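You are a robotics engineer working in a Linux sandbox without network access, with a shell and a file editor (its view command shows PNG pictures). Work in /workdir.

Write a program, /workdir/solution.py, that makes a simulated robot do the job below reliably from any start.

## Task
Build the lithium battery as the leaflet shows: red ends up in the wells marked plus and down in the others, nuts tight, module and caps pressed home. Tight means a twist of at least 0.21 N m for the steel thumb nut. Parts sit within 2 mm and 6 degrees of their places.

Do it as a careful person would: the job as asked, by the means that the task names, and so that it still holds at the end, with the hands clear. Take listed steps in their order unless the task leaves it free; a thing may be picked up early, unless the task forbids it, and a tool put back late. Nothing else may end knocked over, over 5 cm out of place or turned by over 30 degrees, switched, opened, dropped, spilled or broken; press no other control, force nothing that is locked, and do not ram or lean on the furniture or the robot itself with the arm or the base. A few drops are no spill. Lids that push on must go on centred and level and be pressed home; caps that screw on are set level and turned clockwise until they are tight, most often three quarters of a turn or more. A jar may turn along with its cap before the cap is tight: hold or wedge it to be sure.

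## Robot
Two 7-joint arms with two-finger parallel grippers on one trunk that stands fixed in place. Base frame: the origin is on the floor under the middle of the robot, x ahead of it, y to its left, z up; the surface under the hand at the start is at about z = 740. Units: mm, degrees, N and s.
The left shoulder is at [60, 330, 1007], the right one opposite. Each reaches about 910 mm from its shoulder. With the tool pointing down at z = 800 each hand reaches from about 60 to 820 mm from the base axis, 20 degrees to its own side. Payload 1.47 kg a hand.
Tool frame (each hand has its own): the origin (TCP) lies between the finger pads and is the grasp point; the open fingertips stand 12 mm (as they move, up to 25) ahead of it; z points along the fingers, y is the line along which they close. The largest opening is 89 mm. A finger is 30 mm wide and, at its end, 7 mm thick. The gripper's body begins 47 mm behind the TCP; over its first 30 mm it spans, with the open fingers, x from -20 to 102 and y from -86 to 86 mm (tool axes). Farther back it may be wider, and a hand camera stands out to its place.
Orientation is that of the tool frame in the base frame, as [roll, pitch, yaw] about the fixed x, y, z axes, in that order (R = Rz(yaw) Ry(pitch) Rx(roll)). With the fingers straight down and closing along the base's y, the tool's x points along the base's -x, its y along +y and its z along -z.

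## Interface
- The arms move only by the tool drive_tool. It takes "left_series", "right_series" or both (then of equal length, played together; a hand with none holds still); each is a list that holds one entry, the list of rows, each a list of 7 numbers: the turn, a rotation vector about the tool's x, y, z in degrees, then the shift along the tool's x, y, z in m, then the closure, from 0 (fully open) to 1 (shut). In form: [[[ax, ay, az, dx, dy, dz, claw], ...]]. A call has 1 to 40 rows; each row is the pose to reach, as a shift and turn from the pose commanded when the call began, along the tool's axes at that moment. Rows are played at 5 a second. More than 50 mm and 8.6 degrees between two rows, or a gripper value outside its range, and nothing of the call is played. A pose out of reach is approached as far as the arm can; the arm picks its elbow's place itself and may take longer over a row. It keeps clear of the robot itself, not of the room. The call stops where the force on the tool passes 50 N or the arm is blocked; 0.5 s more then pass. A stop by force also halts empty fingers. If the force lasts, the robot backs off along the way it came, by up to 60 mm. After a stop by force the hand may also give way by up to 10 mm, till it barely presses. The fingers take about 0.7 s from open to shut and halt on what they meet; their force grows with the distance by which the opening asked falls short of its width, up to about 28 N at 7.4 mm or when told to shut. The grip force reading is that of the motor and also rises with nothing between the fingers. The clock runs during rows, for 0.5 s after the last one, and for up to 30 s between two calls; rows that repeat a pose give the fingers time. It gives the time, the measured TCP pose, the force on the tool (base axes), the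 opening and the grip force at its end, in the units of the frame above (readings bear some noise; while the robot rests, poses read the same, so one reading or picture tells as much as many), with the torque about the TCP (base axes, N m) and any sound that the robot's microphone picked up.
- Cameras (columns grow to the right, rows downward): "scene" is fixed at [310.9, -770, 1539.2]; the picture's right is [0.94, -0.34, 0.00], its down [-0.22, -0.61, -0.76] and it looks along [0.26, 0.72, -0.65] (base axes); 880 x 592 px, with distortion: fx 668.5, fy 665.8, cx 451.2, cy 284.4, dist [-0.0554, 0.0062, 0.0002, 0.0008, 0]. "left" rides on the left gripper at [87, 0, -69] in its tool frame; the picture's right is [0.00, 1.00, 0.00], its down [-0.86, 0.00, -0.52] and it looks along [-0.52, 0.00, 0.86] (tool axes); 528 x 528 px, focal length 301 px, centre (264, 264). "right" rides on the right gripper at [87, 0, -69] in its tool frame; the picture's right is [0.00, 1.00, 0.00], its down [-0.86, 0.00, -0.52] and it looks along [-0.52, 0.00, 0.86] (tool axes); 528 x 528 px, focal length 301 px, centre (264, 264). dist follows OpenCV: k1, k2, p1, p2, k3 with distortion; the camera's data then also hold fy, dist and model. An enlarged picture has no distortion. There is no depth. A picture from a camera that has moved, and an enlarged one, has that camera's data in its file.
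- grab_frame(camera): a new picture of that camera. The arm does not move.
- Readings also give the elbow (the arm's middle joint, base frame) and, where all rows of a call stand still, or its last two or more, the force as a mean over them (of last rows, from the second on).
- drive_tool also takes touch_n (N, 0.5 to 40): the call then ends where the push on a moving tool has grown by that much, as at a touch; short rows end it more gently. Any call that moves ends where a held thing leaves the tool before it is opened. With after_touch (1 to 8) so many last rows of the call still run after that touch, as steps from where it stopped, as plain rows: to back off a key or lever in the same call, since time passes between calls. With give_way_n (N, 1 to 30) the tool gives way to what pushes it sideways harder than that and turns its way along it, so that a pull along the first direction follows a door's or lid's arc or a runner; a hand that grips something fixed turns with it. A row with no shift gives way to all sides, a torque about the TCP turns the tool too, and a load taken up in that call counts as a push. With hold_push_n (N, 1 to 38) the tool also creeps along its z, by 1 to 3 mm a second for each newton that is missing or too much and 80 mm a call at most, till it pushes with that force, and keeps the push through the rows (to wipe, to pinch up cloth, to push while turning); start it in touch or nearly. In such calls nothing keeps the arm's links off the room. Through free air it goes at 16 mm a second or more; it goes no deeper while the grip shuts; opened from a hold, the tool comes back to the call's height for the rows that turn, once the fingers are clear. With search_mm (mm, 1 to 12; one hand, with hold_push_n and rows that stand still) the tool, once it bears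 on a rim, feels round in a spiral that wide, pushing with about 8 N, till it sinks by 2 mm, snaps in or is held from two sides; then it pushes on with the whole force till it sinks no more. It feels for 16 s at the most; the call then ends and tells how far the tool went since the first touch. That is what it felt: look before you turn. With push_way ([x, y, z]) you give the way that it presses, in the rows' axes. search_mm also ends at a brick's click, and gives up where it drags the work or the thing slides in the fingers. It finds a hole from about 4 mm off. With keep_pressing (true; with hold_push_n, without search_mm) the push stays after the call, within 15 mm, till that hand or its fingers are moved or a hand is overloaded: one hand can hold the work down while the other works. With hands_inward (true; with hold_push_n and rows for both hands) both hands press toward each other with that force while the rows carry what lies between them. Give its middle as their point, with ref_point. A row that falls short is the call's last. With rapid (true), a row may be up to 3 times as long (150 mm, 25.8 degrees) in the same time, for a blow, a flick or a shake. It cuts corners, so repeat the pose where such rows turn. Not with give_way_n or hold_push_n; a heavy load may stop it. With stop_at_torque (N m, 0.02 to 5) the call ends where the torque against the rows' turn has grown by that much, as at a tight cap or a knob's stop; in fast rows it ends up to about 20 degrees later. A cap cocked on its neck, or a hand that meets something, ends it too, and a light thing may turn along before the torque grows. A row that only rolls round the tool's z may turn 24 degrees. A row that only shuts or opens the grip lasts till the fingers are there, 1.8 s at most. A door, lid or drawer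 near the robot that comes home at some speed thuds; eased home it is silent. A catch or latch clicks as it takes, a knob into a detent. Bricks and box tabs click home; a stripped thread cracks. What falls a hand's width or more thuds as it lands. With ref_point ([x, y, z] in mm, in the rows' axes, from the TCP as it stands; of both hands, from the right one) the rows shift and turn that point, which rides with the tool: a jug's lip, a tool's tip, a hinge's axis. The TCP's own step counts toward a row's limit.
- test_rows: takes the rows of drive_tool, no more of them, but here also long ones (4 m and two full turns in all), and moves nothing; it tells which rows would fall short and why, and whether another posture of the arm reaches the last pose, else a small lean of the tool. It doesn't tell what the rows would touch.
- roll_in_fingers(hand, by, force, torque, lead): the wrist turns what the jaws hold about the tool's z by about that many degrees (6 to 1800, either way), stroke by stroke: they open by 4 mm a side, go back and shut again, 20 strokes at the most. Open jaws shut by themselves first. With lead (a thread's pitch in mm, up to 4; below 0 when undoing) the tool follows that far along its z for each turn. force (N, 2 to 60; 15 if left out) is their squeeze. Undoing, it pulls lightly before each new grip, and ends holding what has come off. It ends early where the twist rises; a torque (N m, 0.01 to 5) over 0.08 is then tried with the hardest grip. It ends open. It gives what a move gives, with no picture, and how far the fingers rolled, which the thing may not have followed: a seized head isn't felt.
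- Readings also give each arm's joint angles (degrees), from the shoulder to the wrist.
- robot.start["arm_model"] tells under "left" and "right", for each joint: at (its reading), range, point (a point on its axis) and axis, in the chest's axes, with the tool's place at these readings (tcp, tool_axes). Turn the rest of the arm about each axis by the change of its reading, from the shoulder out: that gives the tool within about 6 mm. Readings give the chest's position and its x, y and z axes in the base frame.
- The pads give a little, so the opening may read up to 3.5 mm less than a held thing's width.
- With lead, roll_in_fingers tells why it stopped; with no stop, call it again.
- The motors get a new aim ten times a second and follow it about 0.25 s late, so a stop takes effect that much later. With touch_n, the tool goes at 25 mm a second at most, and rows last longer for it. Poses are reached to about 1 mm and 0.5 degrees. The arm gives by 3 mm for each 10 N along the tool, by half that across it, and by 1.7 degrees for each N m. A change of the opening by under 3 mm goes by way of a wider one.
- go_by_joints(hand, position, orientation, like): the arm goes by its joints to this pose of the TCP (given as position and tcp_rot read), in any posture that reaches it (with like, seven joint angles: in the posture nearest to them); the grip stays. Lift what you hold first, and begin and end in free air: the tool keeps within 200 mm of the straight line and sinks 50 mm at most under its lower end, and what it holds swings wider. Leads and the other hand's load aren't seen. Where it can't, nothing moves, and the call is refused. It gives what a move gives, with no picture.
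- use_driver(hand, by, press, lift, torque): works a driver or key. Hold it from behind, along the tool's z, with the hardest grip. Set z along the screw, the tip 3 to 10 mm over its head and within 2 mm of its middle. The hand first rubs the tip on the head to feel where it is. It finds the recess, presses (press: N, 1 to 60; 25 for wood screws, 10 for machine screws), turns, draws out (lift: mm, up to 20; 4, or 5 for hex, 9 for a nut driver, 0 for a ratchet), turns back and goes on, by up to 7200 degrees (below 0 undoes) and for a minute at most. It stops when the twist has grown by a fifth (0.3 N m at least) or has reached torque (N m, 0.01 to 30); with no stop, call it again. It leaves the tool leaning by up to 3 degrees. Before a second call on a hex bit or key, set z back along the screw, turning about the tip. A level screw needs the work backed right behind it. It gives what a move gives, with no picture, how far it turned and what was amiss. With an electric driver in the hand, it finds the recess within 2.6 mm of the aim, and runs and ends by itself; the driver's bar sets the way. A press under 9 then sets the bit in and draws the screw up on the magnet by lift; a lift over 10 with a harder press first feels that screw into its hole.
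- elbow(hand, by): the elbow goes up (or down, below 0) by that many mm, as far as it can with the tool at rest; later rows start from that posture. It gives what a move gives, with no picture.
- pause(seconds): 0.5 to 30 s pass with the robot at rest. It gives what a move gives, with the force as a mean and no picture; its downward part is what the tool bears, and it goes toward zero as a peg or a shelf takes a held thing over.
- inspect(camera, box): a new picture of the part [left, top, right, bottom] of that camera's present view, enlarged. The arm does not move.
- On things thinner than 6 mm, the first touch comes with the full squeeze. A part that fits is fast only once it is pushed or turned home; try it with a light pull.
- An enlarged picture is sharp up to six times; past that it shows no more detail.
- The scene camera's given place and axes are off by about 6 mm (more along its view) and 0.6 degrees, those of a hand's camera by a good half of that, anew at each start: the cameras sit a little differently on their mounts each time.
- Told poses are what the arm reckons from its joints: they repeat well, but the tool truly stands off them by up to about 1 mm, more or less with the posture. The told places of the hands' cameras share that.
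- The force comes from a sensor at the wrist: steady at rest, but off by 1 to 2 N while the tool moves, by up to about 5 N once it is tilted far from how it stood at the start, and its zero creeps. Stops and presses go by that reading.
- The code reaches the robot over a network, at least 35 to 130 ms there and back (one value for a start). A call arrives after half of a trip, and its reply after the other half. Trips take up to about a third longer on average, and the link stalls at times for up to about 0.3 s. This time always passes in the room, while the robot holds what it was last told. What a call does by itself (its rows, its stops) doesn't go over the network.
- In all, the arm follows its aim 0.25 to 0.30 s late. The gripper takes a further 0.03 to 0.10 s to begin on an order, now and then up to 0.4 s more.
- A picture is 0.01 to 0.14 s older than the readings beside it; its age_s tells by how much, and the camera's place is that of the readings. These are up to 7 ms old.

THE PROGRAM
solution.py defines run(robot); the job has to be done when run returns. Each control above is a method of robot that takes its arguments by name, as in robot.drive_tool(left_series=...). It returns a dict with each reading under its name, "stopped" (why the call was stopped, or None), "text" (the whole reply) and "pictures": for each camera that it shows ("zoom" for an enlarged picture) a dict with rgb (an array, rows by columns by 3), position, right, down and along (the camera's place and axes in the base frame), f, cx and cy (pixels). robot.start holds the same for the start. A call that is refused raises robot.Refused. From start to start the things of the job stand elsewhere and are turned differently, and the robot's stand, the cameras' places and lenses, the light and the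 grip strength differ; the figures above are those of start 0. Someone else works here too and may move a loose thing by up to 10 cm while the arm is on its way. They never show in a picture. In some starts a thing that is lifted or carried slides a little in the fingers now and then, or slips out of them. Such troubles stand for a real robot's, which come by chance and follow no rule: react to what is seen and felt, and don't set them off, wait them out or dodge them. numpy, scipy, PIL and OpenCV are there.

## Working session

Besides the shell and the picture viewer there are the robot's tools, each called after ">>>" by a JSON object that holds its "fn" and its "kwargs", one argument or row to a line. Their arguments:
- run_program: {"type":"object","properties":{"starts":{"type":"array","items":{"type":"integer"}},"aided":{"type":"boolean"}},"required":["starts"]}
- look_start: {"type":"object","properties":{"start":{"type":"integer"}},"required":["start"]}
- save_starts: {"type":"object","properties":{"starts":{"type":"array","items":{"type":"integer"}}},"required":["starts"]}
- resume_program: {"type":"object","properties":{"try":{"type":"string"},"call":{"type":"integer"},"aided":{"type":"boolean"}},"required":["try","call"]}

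Start 0 reads:
time_s: 0.0
left_position: [419.2, 196.3, 1029.8]
left_tcp_rot: [180.0, 0.0, -179.9]
left_ft_force: [0.0, 0.0, 0.0]
left_moment: [0.0, 0.0, 0.0]
left_finger_gap: 88.8
left_finger_force: 0.1
left_joint angles: [94.5, -40.7, -55.8, 123.0, -32.8, 84.0, -129.7]
left_elbow: [116.0, 494.9, 1248.0]
right_position: [450.6, -106.0, 1023.0]
right_tcp_rot: [180.0, 0.0, 180.0]
right_ft_force: [0.0, 0.0, 0.0]
right_moment: [0.0, 0.0, 0.0]
right_finger_gap: 88.8
right_finger_force: 0.1
right_joint angles: [31.1, -5.4, -1.2, 113.7, -0.1, 71.8, -150.1]
right_elbow: [82.1, -318.0, 1303.9]
chest position: [-0.1, 0.0, 1007.1]
chest axes: [[1.0, 0.0004, 0.0], [-0.0004, 1.0, 0.0], [0.0, 0.0, 1.0]]
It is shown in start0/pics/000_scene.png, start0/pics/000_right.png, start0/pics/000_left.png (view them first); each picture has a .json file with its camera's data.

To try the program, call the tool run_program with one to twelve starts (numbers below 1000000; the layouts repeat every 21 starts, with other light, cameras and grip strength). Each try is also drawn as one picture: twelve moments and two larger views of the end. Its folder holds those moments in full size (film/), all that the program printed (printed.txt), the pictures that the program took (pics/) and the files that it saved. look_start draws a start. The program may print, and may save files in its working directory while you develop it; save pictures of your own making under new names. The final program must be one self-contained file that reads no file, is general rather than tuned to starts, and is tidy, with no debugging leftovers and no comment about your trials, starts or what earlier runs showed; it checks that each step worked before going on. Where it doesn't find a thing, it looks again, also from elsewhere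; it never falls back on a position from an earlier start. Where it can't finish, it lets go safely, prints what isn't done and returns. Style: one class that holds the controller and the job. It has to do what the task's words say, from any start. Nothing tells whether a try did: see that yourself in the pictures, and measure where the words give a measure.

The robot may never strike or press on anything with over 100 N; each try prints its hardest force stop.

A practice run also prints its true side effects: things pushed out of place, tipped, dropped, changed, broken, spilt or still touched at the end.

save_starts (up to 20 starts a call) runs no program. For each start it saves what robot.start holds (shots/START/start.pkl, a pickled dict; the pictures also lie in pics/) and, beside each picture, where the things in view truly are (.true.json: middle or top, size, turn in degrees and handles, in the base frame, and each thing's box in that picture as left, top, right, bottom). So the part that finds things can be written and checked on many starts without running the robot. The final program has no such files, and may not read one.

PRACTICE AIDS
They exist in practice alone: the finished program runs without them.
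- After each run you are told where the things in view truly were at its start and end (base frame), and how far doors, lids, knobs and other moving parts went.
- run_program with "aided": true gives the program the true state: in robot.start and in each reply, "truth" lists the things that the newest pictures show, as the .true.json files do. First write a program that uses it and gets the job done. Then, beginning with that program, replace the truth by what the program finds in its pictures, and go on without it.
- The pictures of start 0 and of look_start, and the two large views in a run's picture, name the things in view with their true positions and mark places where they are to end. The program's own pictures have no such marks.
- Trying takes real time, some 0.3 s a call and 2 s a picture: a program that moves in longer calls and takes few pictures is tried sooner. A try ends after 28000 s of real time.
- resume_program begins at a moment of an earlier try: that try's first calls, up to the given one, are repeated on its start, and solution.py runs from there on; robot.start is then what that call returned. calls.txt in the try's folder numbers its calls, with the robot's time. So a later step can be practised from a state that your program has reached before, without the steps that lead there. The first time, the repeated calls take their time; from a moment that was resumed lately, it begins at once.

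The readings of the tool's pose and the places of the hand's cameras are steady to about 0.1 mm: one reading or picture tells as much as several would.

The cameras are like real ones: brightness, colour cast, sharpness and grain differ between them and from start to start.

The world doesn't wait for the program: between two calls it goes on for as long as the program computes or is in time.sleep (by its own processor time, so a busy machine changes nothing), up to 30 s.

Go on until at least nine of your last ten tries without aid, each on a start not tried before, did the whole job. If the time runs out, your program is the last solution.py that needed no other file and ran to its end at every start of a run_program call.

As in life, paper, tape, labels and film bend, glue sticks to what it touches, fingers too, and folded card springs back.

```bash
cd /workdir && ls -laR . | head -50 && cat start0/pics/*.json
```

```text
.:
total 16
drwxr-xr-x  4 agent agent 4096 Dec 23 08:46 .
drwxr-xr-x 22 root  root  4096 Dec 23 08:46 ..
drwxr-xr-x  2 agent agent 4096 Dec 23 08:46 pics
drwxr-xr-x  3 agent agent 4096 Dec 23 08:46 start0

./pics:
total 8
drwxr-xr-x 2 agent agent 4096 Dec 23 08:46 .
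drwxr-xr-x 4 agent agent 4096 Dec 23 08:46 ..

./start0:
total 12
drwxr-xr-x 3 agent agent 4096 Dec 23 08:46 .
drwxr-xr-x 4 agent agent 4096 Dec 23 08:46 ..
drwxr-xr-x 2 agent agent 4096 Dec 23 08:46 pics

./start0/pics:
total 1424
drwxr-xr-x 2 agent agent   4096 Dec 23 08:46 .
drwxr-xr-x 3 agent agent   4096 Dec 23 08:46 ..
-rw-r--r-- 1 agent agent    192 Jan  1  1970 000_left.json
-rw-r--r-- 1 agent agent 420872 Jan  1  1970 000_left.png
-rw-r--r-- 1 agent agent    194 Jan  1  1970 000_right.json
-rw-r--r-- 1 agent agent 366868 Jan  1  1970 000_right.png
-rw-r--r-- 1 agent agent    273 Jan  1  1970 000_scene.json
-rw-r--r-- 1 agent agent 647137 Jan  1  1970 000_scene.png
{"position": [332.0, 197.2, 1098.6], "right": [-0.0016, 1.0, 0.0007], "down": [0.8559, 0.001, 0.5171], "along": [0.5171, 0.0014, -0.8559], "f": 300.6, "cx": 264.0, "cy": 264.0, "age_s": 0.038}{"position": [364.5, -105.8, 1092.7], "right": [-0.0004, 1.0, 0.0009], "down": [0.8557, -0.0001, 0.5174], "along": [0.5174, 0.001, -0.8557], "f": 300.6, "cx": 264.0, "cy": 264.0, "age_s": 0.047}{"position": [310.9, -770.0, 1539.2], "right": [0.9412, -0.338, 0.0], "down": [-0.2195, -0.6113, -0.7604], "along": [0.257, 0.7156, -0.6495], "f": 668.5, "cx": 451.2, "cy": 284.4, "fy": 665.8, "dist": [-0.0554, 0.0062, 0.0002, 0.0008, 0], "model": "radial", "age_s": 0.094}
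```

View /workdir/start0/pics/000_scene.png

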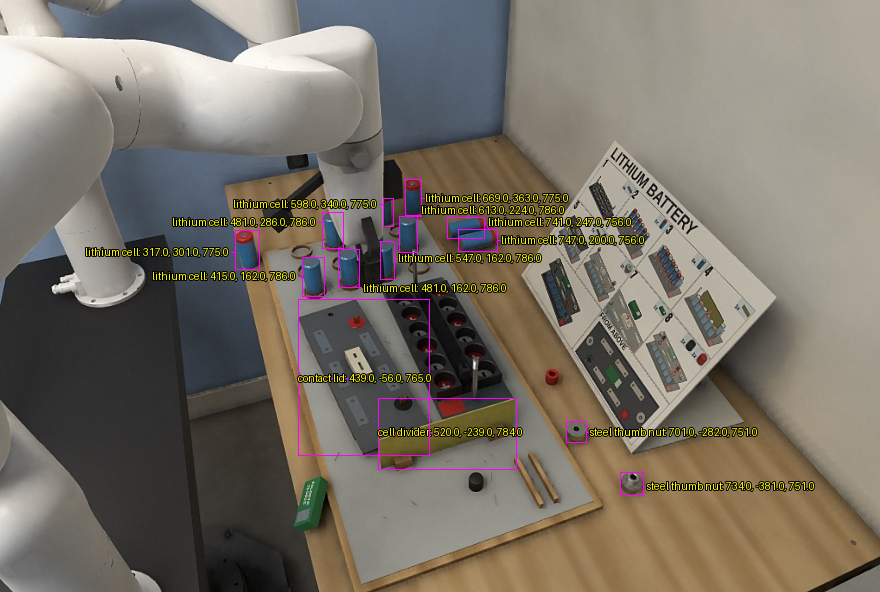

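View /workdir/start0/pics/000_right.png

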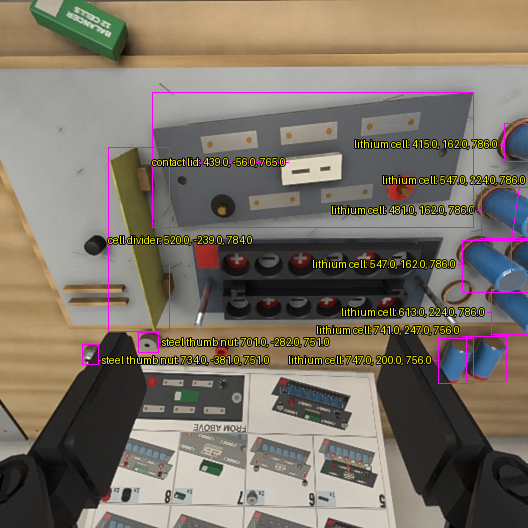

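View /workdir/start0/pics/000_left.png

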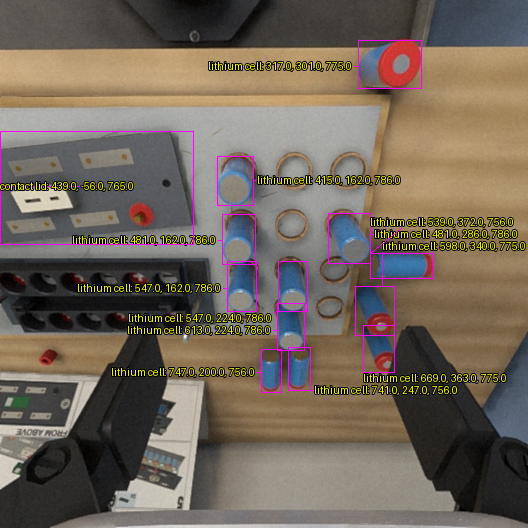

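>>> {"fn": "save_starts", "kwargs": {
  "starts": [0,1,2,3,4,5,6,7,8,9,10,11,12,13,14,15,16,17,18,19]
}}

```text
shots/0: start.pkl, pics/000_scene.true.json, pics/000_right.true.json, pics/000_left.true.json
shots/1: start.pkl, pics/000_scene.true.json, pics/000_right.true.json, pics/000_left.true.json
shots/2: start.pkl, pics/000_scene.true.json, pics/000_right.true.json, pics/000_left.true.json
shots/3: start.pkl, pics/000_scene.true.json, pics/000_right.true.json, pics/000_left.true.json
shots/4: start.pkl, pics/000_scene.true.json, pics/000_right.true.json, pics/000_left.true.json
shots/5: start.pkl, pics/000_scene.true.json, pics/000_right.true.json, pics/000_left.true.json
shots/6: start.pkl, pics/000_scene.true.json, pics/000_right.true.json, pics/000_left.true.json
shots/7: start.pkl, pics/000_scene.true.json, pics/000_right.true.json, pics/000_left.true.json
shots/8: start.pkl, pics/000_scene.true.json, pics/000_right.true.json, pics/000_left.true.json
shots/9: start.pkl, pics/000_scene.true.json, pics/000_right.true.json, pics/000_left.true.json
shots/10: start.pkl, pics/000_scene.true.json, pics/000_right.true.json, pics/000_left.true.json
shots/11: start.pkl, pics/000_scene.true.json, pics/000_right.true.json, pics/000_left.true.json
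shots/12: start.pkl, pics/000_scene.true.json, pics/000_right.true.json, pics/000_left.true.json
shots/13: start.pkl, pics/000_scene.true.json, pics/000_right.true.json, pics/000_left.true.json
shots/14: start.pkl, pics/000_scene.true.json, pics/000_right.true.json, pics/000_left.true.json
shots/15: start.pkl, pics/000_scene.true.json, pics/000_right.true.json, pics/000_left.true.json
shots/16: start.pkl, pics/000_scene.true.json, pics/000_right.true.json, pics/000_left.true.json
shots/17: start.pkl, pics/000_scene.true.json, pics/000_right.true.json, pics/000_left.true.json
shots/18: start.pkl, pics/000_scene.true.json, pics/000_right.true.json, pics/000_left.true.json
shots/19: start.pkl, pics/000_scene.true.json, pics/000_right.true.json, pics/000_left.true.json
```

```bash
cd /workdir && nproc && free -g && python3 -c "import cv2, scipy, numpy, sys; print(cv2.__version__, scipy.__version__, numpy.__version__, sys.version)"; pip list 2>/dev/null
```

```text
2
               total        used        free      shared  buff/cache   available
Mem:               3           0           3           0           0           3
Swap:              0           0           0
4.12.0 1.16.1 2.3.5 3.13.15 (main, Aug  5 2026, 12:25:43) [GCC 15.3.0]
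```

```bash
cd /workdir && ls -R shots/0 && cat shots/0/pics/000_scene.true.json && echo && cat shots/0/pics/000_right.true.json && python3 -c "
import pickle
d=pickle.load(open('shots/0/start.pkl','rb'))
for k,v in d.items():
    if k=='pictures':
        for c,p in v.items(): print(c,{a:(b.shape if a=='rgb' else b) for a,b in p.items()})
    else: print(k,':',v)
"
```

```text
shots/0:
pics
start.pkl

shots/0/pics:
000_left.json
000_left.png
000_left.true.json
000_right.json
000_right.png
000_right.true.json
000_scene.json
000_scene.png
000_scene.true.json
{"time_s": 0.0, "things": [{"name": "lithium cell", "centre": [317.0, 301.0, 775.0], "size": [32.0, 32.0, 70.0], "yaw": 61.0, "tilt": 0, "foot_top_z": [740.0, 810.0], "box": [235, 230, 259, 269]}, {"name": "lithium cell", "centre": [598.0, 340.0, 775.0], "size": [32.0, 32.0, 70.0], "yaw": -16.0, "tilt": 0, "foot_top_z": [740.0, 810.0], "box": [383, 198, 393, 226]}, {"name": "lithium cell", "centre": [415.0, 162.0, 786.0], "size": [32.0, 32.0, 70.0], "yaw": 25.0, "tilt": 180, "foot_top_z": [751.0, 821.0], "box": [302, 257, 324, 296]}, {"name": "lithium cell", "centre": [481.0, 286.0, 786.0], "size": [32.0, 32.0, 70.0], "yaw": -166.0, "tilt": 180, "foot_top_z": [751.0, 821.0], "box": [322, 212, 343, 248]}, {"name": "lithium cell", "centre": [669.0, 363.0, 775.0], "size": [32.0, 32.0, 70.0], "yaw": -80.0, "tilt": 0, "foot_top_z": [740.0, 810.0], "box": [405, 179, 421, 215]}, {"name": "lithium cell", "centre": [481.0, 162.0, 786.0], "size": [32.0, 32.0, 70.0], "yaw": 51.0, "tilt": 180, "foot_top_z": [751.0, 821.0], "box": [338, 249, 359, 287]}, {"name": "lithium cell", "centre": [539.0, 372.0, 756.0], "size": [32.0, 32.0, 70.0], "yaw": 179.0, "tilt": 90, "foot_top_z": [737.0, 775.0]}, {"name": "lithium cell", "centre":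 [547.0, 224.0, 786.0], "size": [32.0, 32.0, 70.0], "yaw": 44.0, "tilt": 180, "foot_top_z": [751.0, 821.0]}, {"name": "lithium cell", "centre": [547.0, 162.0, 786.0], "size": [32.0, 32.0, 70.0], "yaw": -51.0, "tilt": 180, "foot_top_z": [751.0, 821.0], "box": [380, 241, 394, 279]}, {"name": "lithium cell", "centre": [741.0, 247.0, 756.0], "size": [32.0, 32.0, 70.0], "yaw": -91.0, "tilt": 90, "foot_top_z": [737.0, 776.0], "box": [447, 217, 484, 238]}, {"name": "lithium cell", "centre": [613.0, 224.0, 786.0], "size": [32.0, 32.0, 70.0], "yaw": -3.0, "tilt": 180, "foot_top_z": [751.0, 821.0], "box": [399, 216, 417, 252]}, {"name": "lithium cell", "centre": [747.0, 200.0, 756.0], "size": [32.0, 32.0, 70.0], "yaw": -90.0, "tilt": 90, "foot_top_z": [733.0, 778.0], "box": [458, 229, 497, 251]}, {"name": "cell divider", "centre": [520.0, -239.0, 784.0], "size": [200.0, 2.0, 66.0], "yaw": 0.0, "tilt": 0, "foot_top_z": [751.0, 817.0], "box": [378, 398, 516, 469]}, {"name": "contact lid", "centre": [439.0, -56.0, 765.0], "size": [310.0, 106.0, 28.0], "yaw": 96.0, "tilt": 0, "foot_top_z": [751.0, 779.0], "box": [298, 299, 429, 455]}, {"name": "steel thumb nut", "centre": [734.0, -381.0, 751.0], "size": [28.0, 28.0, 22.0], "yaw": -111.0, "tilt": 180, "foot_top_z": [740.0, 762.0], "box": [620, 472, 643, 495]}, {"name": "steel thumb nut", "centre": [701.0, -282.0, 751.0], "size": [28.0, 28.0, 22.0], "yaw": 64.0, "tilt": 0, "foot_top_z": [740.0, 762.0], "box": [566, 421, 586, 442]}]}
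{"time_s": 0.0, "things": [{"name": "lithium cell", "centre": [317.0, 301.0, 775.0], "size": [32.0, 32.0, 70.0], "yaw": 61.0, "tilt": 0, "foot_top_z": [740.0, 810.0]}, {"name": "lithium cell", "centre": [598.0, 340.0, 775.0], "size": [32.0, 32.0, 70.0], "yaw": -16.0, "tilt": 0, "foot_top_z": [740.0, 810.0]}, {"name": "lithium cell", "centre": [415.0, 162.0, 786.0], "size": [32.0, 32.0, 70.0], "yaw": 25.0, "tilt": 180, "foot_top_z": [751.0, 821.0], "box": [504, 123, 528, 161]}, {"name": "lithium cell", "centre": [481.0, 286.0, 786.0], "size": [32.0, 32.0, 70.0], "yaw": -166.0, "tilt": 180, "foot_top_z": [751.0, 821.0]}, {"name": "lithium cell", "centre": [669.0, 363.0, 775.0], "size": [32.0, 32.0, 70.0], "yaw": -80.0, "tilt": 0, "foot_top_z": [740.0, 810.0]}, {"name": "lithium cell", "centre": [481.0, 162.0, 786.0], "size": [32.0, 32.0, 70.0], "yaw": 51.0, "tilt": 180, "foot_top_z": [751.0, 821.0], "box": [481, 187, 528, 238]}, {"name": "lithium cell", "centre": [539.0, 372.0, 756.0], "size": [32.0, 32.0, 70.0], "yaw": 179.0, "tilt": 90, "foot_top_z": [737.0, 775.0]}, {"name": "lithium cell", "centre": [547.0, 224.0, 786.0], "size": [32.0, 32.0, 70.0], "yaw": 44.0, "tilt": 180, "foot_top_z": [751.0, 821.0], "box": [511, 240, 528, 271]}, {"name": "lithium cell", "centre": [547.0, 162.0, 786.0], "size": [32.0, 32.0, 70.0], "yaw": -51.0, "tilt": 180, "foot_top_z": [751.0, 821.0], "box": [462, 240, 528, 292]}, {"name": "lithium cell", "centre": [741.0, 247.0, 756.0], "size": [32.0, 32.0, 70.0], "yaw": -91.0, "tilt": 90, "foot_top_z": [737.0, 776.0], "box": [466, 336, 506, 381]}, {"name": "lithium cell", "centre": [613.0, 224.0, 786.0], "size": [32.0, 32.0, 70.0], "yaw": -3.0, "tilt": 180, "foot_top_z": [751.0, 821.0], "box": [491, 289, 528, 334]}, {"name": "lithium cell", "centre":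 [747.0, 200.0, 756.0], "size": [32.0, 32.0, 70.0], "yaw": -90.0, "tilt": 90, "foot_top_z": [733.0, 778.0], "box": [438, 338, 473, 383]}, {"name": "cell divider", "centre": [520.0, -239.0, 784.0], "size": [200.0, 2.0, 66.0], "yaw": 0.0, "tilt": 0, "foot_top_z": [751.0, 817.0], "box": [108, 147, 169, 331]}, {"name": "contact lid", "centre": [439.0, -56.0, 765.0], "size": [310.0, 106.0, 28.0], "yaw": 96.0, "tilt": 0, "foot_top_z": [751.0, 779.0], "box": [152, 92, 473, 227]}, {"name": "steel thumb nut", "centre": [734.0, -381.0, 751.0], "size": [28.0, 28.0, 22.0], "yaw": -111.0, "tilt": 180, "foot_top_z": [740.0, 762.0], "box": [82, 344, 98, 364]}, {"name": "steel thumb nut", "centre": [701.0, -282.0, 751.0], "size": [28.0, 28.0, 22.0], "yaw": 64.0, "tilt": 0, "foot_top_z": [740.0, 762.0], "box": [138, 332, 158, 352]}]}stopped : None
text : time_s: 0.0
left_position: [419.2, 196.3, 1029.8]
left_tcp_rot: [180.0, 0.0, -179.9]
left_ft_force: [0.0, 0.0, 0.0]
left_moment: [0.0, 0.0, 0.0]
left_finger_gap: 88.8
left_finger_force: 0.1
left_joint angles: [94.5, -40.7, -55.8, 123.0, -32.8, 84.0, -129.7]
left_elbow: [116.0, 494.9, 1248.0]
right_position: [450.6, -106.0, 1023.0]
right_tcp_rot: [180.0, 0.0, 180.0]
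right_ft_force: [0.0, 0.0, 0.0]
right_moment: [0.0, 0.0, 0.0]
right_finger_gap: 88.8
right_finger_force: 0.1
right_joint angles: [31.1, -5.4, -1.2, 113.7, -0.1, 71.8, -150.1]
right_elbow: [82.1, -318.0, 1303.9]
chest position: [-0.1, 0.0, 1007.1]
chest axes: [[1.0, 0.0004, 0.0], [-0.0004, 1.0, 0.0], [0.0, 0.0, 1.0]]
time_s : 0.0
left_position : [419.2, 196.3, 1029.8]
left_tcp_rot : [180.0, 0.0, -179.9]
left_ft_force : [0.0, 0.0, 0.0]
left_moment : [0.0, 0.0, 0.0]
left_finger_gap : 88.8
left_finger_force : 0.1
left_joint angles : [94.5, -40.7, -55.8, 123.0, -32.8, 84.0, -129.7]
left_elbow : [116.0, 494.9, 1248.0]
right_position : [450.6, -106.0, 1023.0]
right_tcp_rot : [180.0, 0.0, 180.0]
right_ft_force : [0.0, 0.0, 0.0]
right_moment : [0.0, 0.0, 0.0]
right_finger_gap : 88.8
right_finger_force : 0.1
right_joint angles : [31.1, -5.4, -1.2, 113.7, -0.1, 71.8, -150.1]
right_elbow : [82.1, -318.0, 1303.9]
chest position : [-0.1, 0.0, 1007.1]
chest axes : [[1.0, 0.0004, 0.0], [-0.0004, 1.0, 0.0], [0.0, 0.0, 1.0]]
scene {'position': array([ 310.9, -770. , 1539.2]), 'right': array([ 0.9412, -0.338 ,  0.    ]), 'down': array([-0.2195, -0.6113, -0.7604]), 'along': array([ 0.257 ,  0.7156, -0.6495]), 'f': 668.5, 'cx': 451.2, 'cy': 284.4, 'fy': 665.8, 'dist': array([-0.0554,  0.0062,  0.0002,  0.0008,  0.    ]), 'model': 'radial', 'age_s': 0.094, 'rgb': (592, 880, 3)}
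right {'position': array([ 364.5, -105.8, 1092.7]), 'right': array([-4.e-04,  1.e+00,  9.e-04]), 'down': array([ 8.557e-01, -1.000e-04,  5.174e-01]), 'along': array([ 0.5174,  0.001 , -0.8557]), 'f': 300.6, 'cx': 264.0, 'cy': 264.0, 'age_s': 0.047, 'rgb': (528, 528, 3)}
left {'position': array([ 332. ,  197.2, 1098.6]), 'right': array([-1.6e-03,  1.0e+00,  7.0e-04]), 'down': array([0.8559, 0.001 , 0.5171]), 'along': array([ 0.5171,  0.0014, -0.8559]), 'f': 300.6, 'cx': 264.0, 'cy': 264.0, 'age_s': 0.038, 'rgb': (528, 528, 3)}
arm_model : {'left': {'at': [94.5, -40.73, -55.82, 123.05, -32.85, 83.95, -129.66], 'range': [[-175.0, 175.0], [-116.0, 118.0], [-175.0, 175.0], [-3.0, 181.0], [-175.0, 175.0], [-95.0, 178.0], [-175.0, 175.0]], 'point': [[60.0, 330.0, 0.0], [60.0, 330.0, 0.0], [75.0, 520.6, 222.0], [116.6, 494.9, 241.3], [370.9, 254.5, 269.7], [370.9, 254.5, 269.7], [419.4, 196.1, 172.7]], 'axis': [[0.0, 0.0, -1.0], [0.9969, -0.0785, 0.0], [-0.0512, -0.6505, -0.7578], [0.6093, 0.5808, -0.5398], [-0.6353, 0.7649, 0.106], [0.7692, 0.639, -0.0005], [0.0008, -0.0002, 1.0]], 'slides': [False, False, False, False, False, False, False], 'tcp': [419.3, 196.1, 22.9], 'tool_axes': [[-1.0, -0.001, 0.0008], [-0.001, 1.0, 0.0002], [-0.0008, 0.0002, -1.0]]}, 'right': {'at': [31.09, -5.43, -1.22, 113.68, -0.09, 71.76, -150.08], 'range': [[-175.0, 175.0], [-116.0, 118.0], [-175.0, 175.0], [-3.0, 181.0], [-175.0, 175.0], [-95.0, 178.0], [-175.0, 175.0]], 'point': [[60.0, -330.0, 0.0], [60.0, -330.0, 0.0], [36.2, -344.3, 291.7], [81.6, -318.3, 296.7], [384.6, -144.1, 263.0], [384.6, -144.1, 263.0], [450.4, -106.2, 166.0]], 'axis': [[0.0, 0.0, 1.0], [-0.5164, 0.8563, 0.0], [-0.0811, -0.0489, 0.9955], [-0.4982, 0.8671, 0.002], [0.8232, 0.4737, -0.3131], [-0.4986, 0.8668, 0.0005], [-0.0004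, 0.0003, -1.0]], 'slides': [False, False, False, False, False, False, False], 'tcp': [450.4, -106.1, 16.2], 'tool_axes': [[-1.0, 0.0002, 0.0004], [0.0002, 1.0, 0.0003], [-0.0004, 0.0003, -1.0]]}}
```

>>> {"fn": "save_starts", "kwargs": {
  "starts": [20,21,22,42]
}}

```text
shots/20: start.pkl, pics/000_scene.true.json, pics/000_right.true.json, pics/000_left.true.json
shots/21: start.pkl, pics/000_scene.true.json, pics/000_right.true.json, pics/000_left.true.json
shots/22: start.pkl, pics/000_scene.true.json, pics/000_right.true.json, pics/000_left.true.json
shots/42: start.pkl, pics/000_scene.true.json, pics/000_right.true.json, pics/000_left.true.json
```

```bash
cd /workdir && mkdir -p dev view && cat > dev/mont.py <<'E'
import sys, cv2, numpy as np
def mont(paths, cols, scale=1.0, labels=None):
    ims=[cv2.imread(p) if isinstance(p,str) else p for p in paths]
    ims=[cv2.resize(i,None,fx=scale,fy=scale,interpolation=cv2.INTER_AREA if scale<1 else cv2.INTER_CUBIC) for i in ims]
    h=max(i.shape[0] for i in ims); w=max(i.shape[1] for i in ims)
    rows=(len(ims)+cols-1)//cols
    out=np.zeros((rows*h,cols*w,3),np.uint8)
    for k,i in enumerate(ims):
        r,c=divmod(k,cols); out[r*h:r*h+i.shape[0],c*w:c*w+i.shape[1]]=i
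        if labels: cv2.putText(out,str(labels[k]),(c*w+4,r*h+18),cv2.FONT_HERSHEY_SIMPLEX,0.6,(0,255,255),2)
    return out
if __name__=='__main__':
    out,cols,scale=sys.argv[1],int(sys.argv[2]),float(sys.argv[3])
    ps=sys.argv[4:]
    cv2.imwrite(out,mont(ps,cols,scale,[p.split('/')[-1][:-4] for p in ps]))
E
python3 - <<'E'
import sys; sys.path.insert(0,'dev')
from mont import *
for k in range(0,24,6):
    ids=[i for i in list(range(23))+[42]][k:k+6]
    cv2.imwrite(f'view/sc{k}.png',mont([f'shots/{i}/pics/000_scene.png' for i in ids],2,1.0,ids))
E
```

```text
(no output)
```

View /workdir/view/sc0.png

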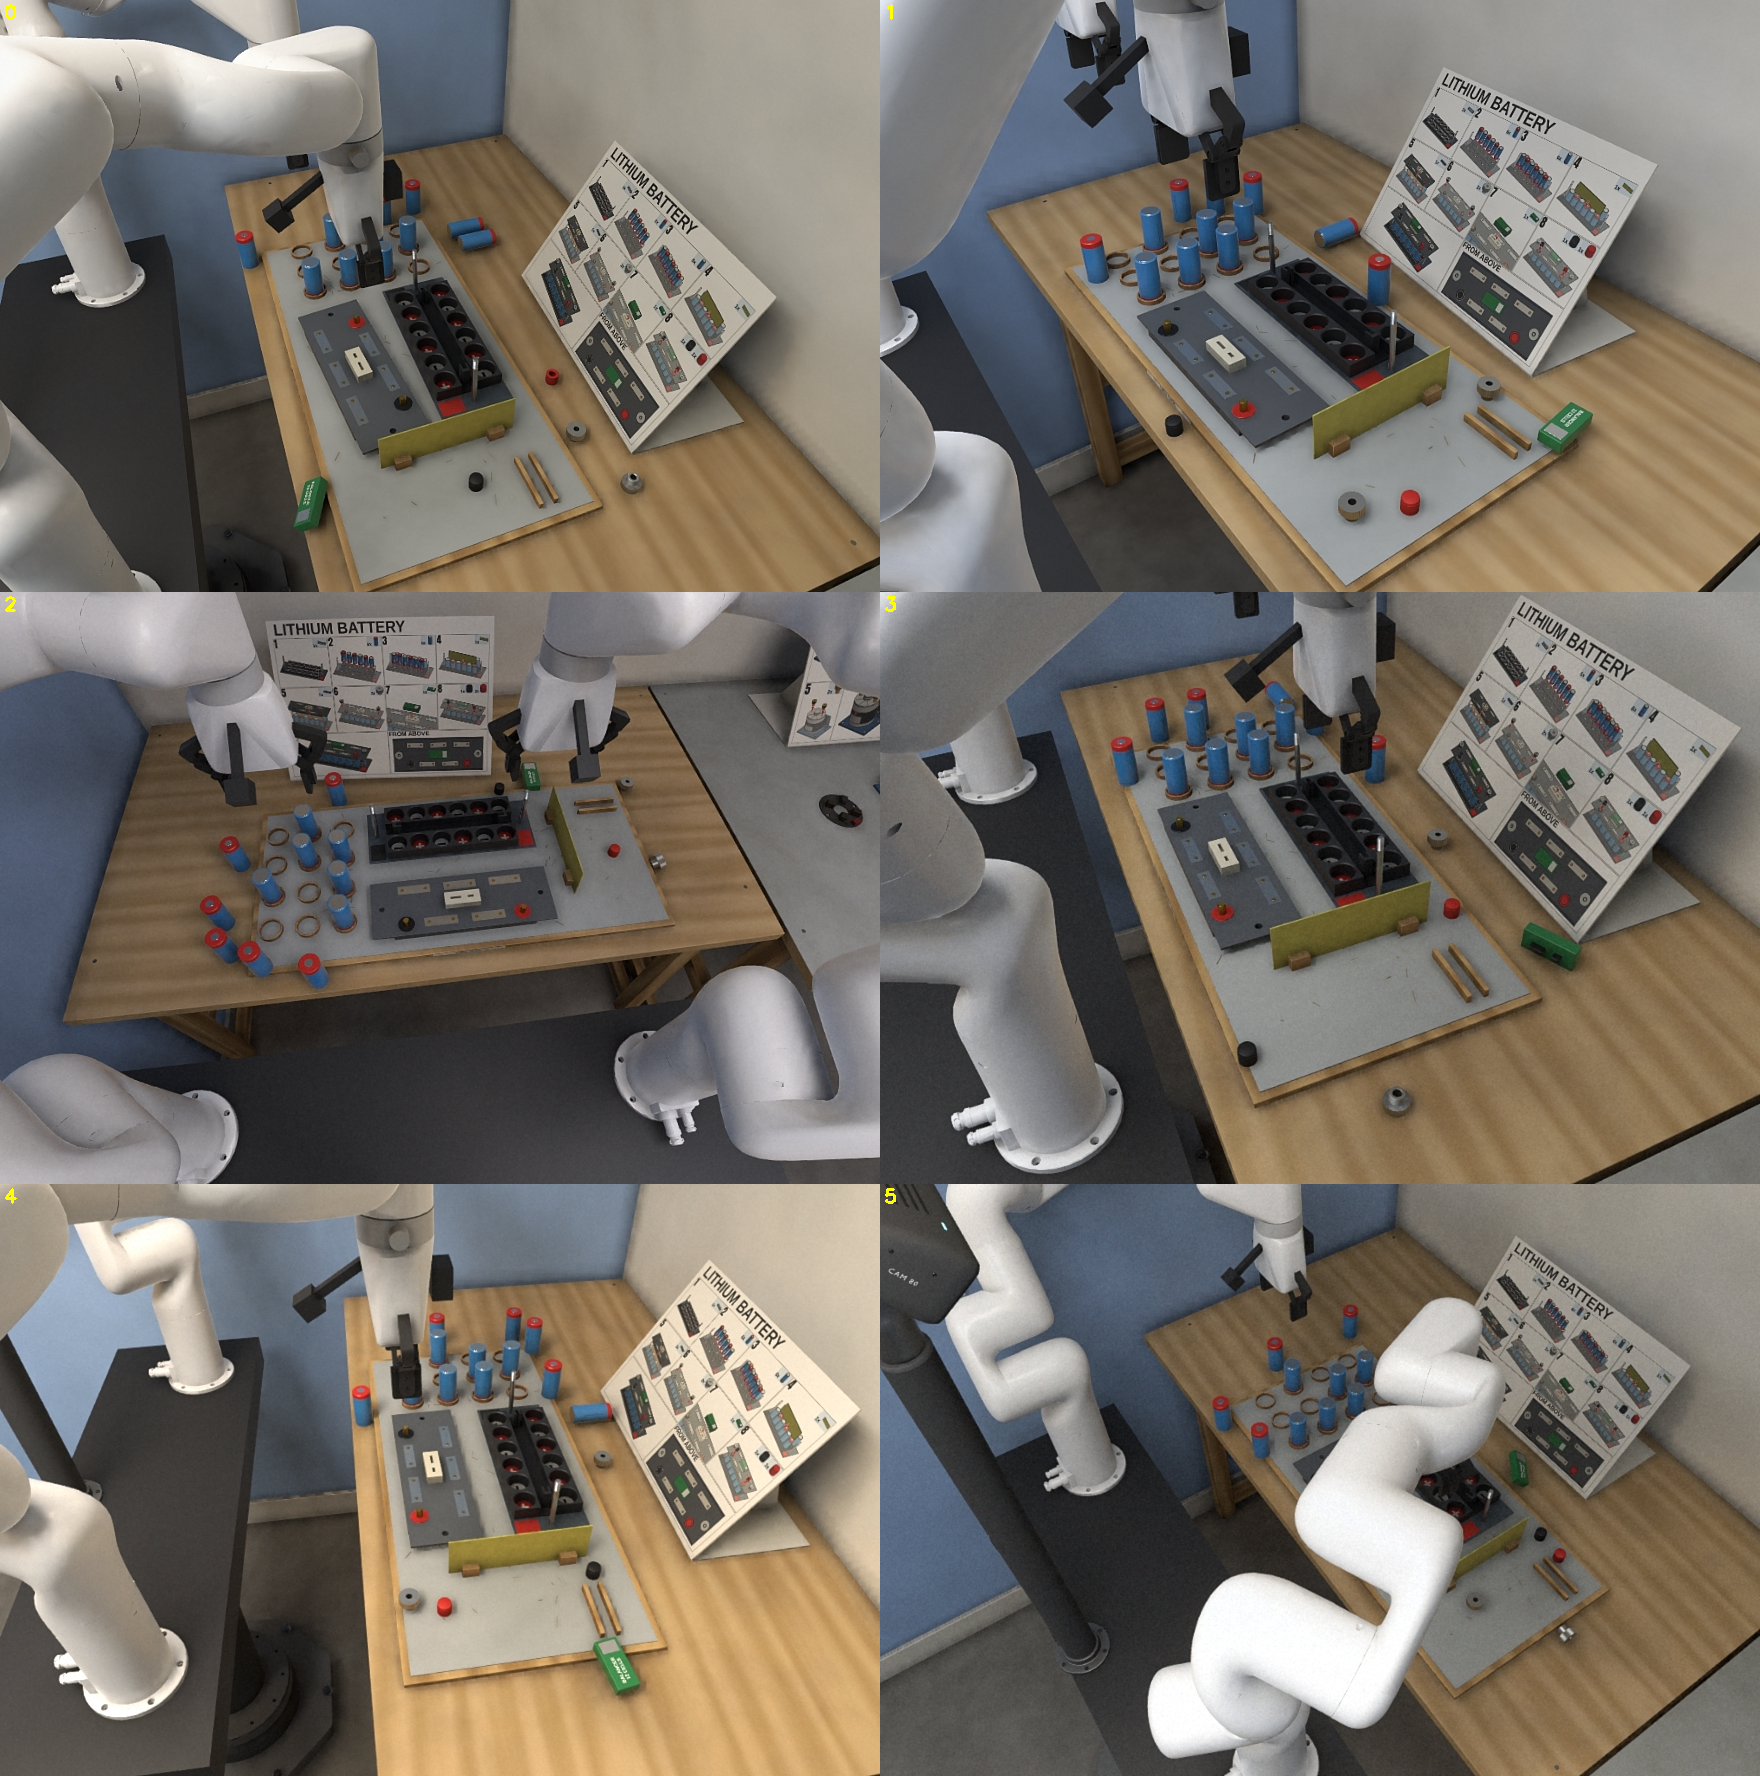

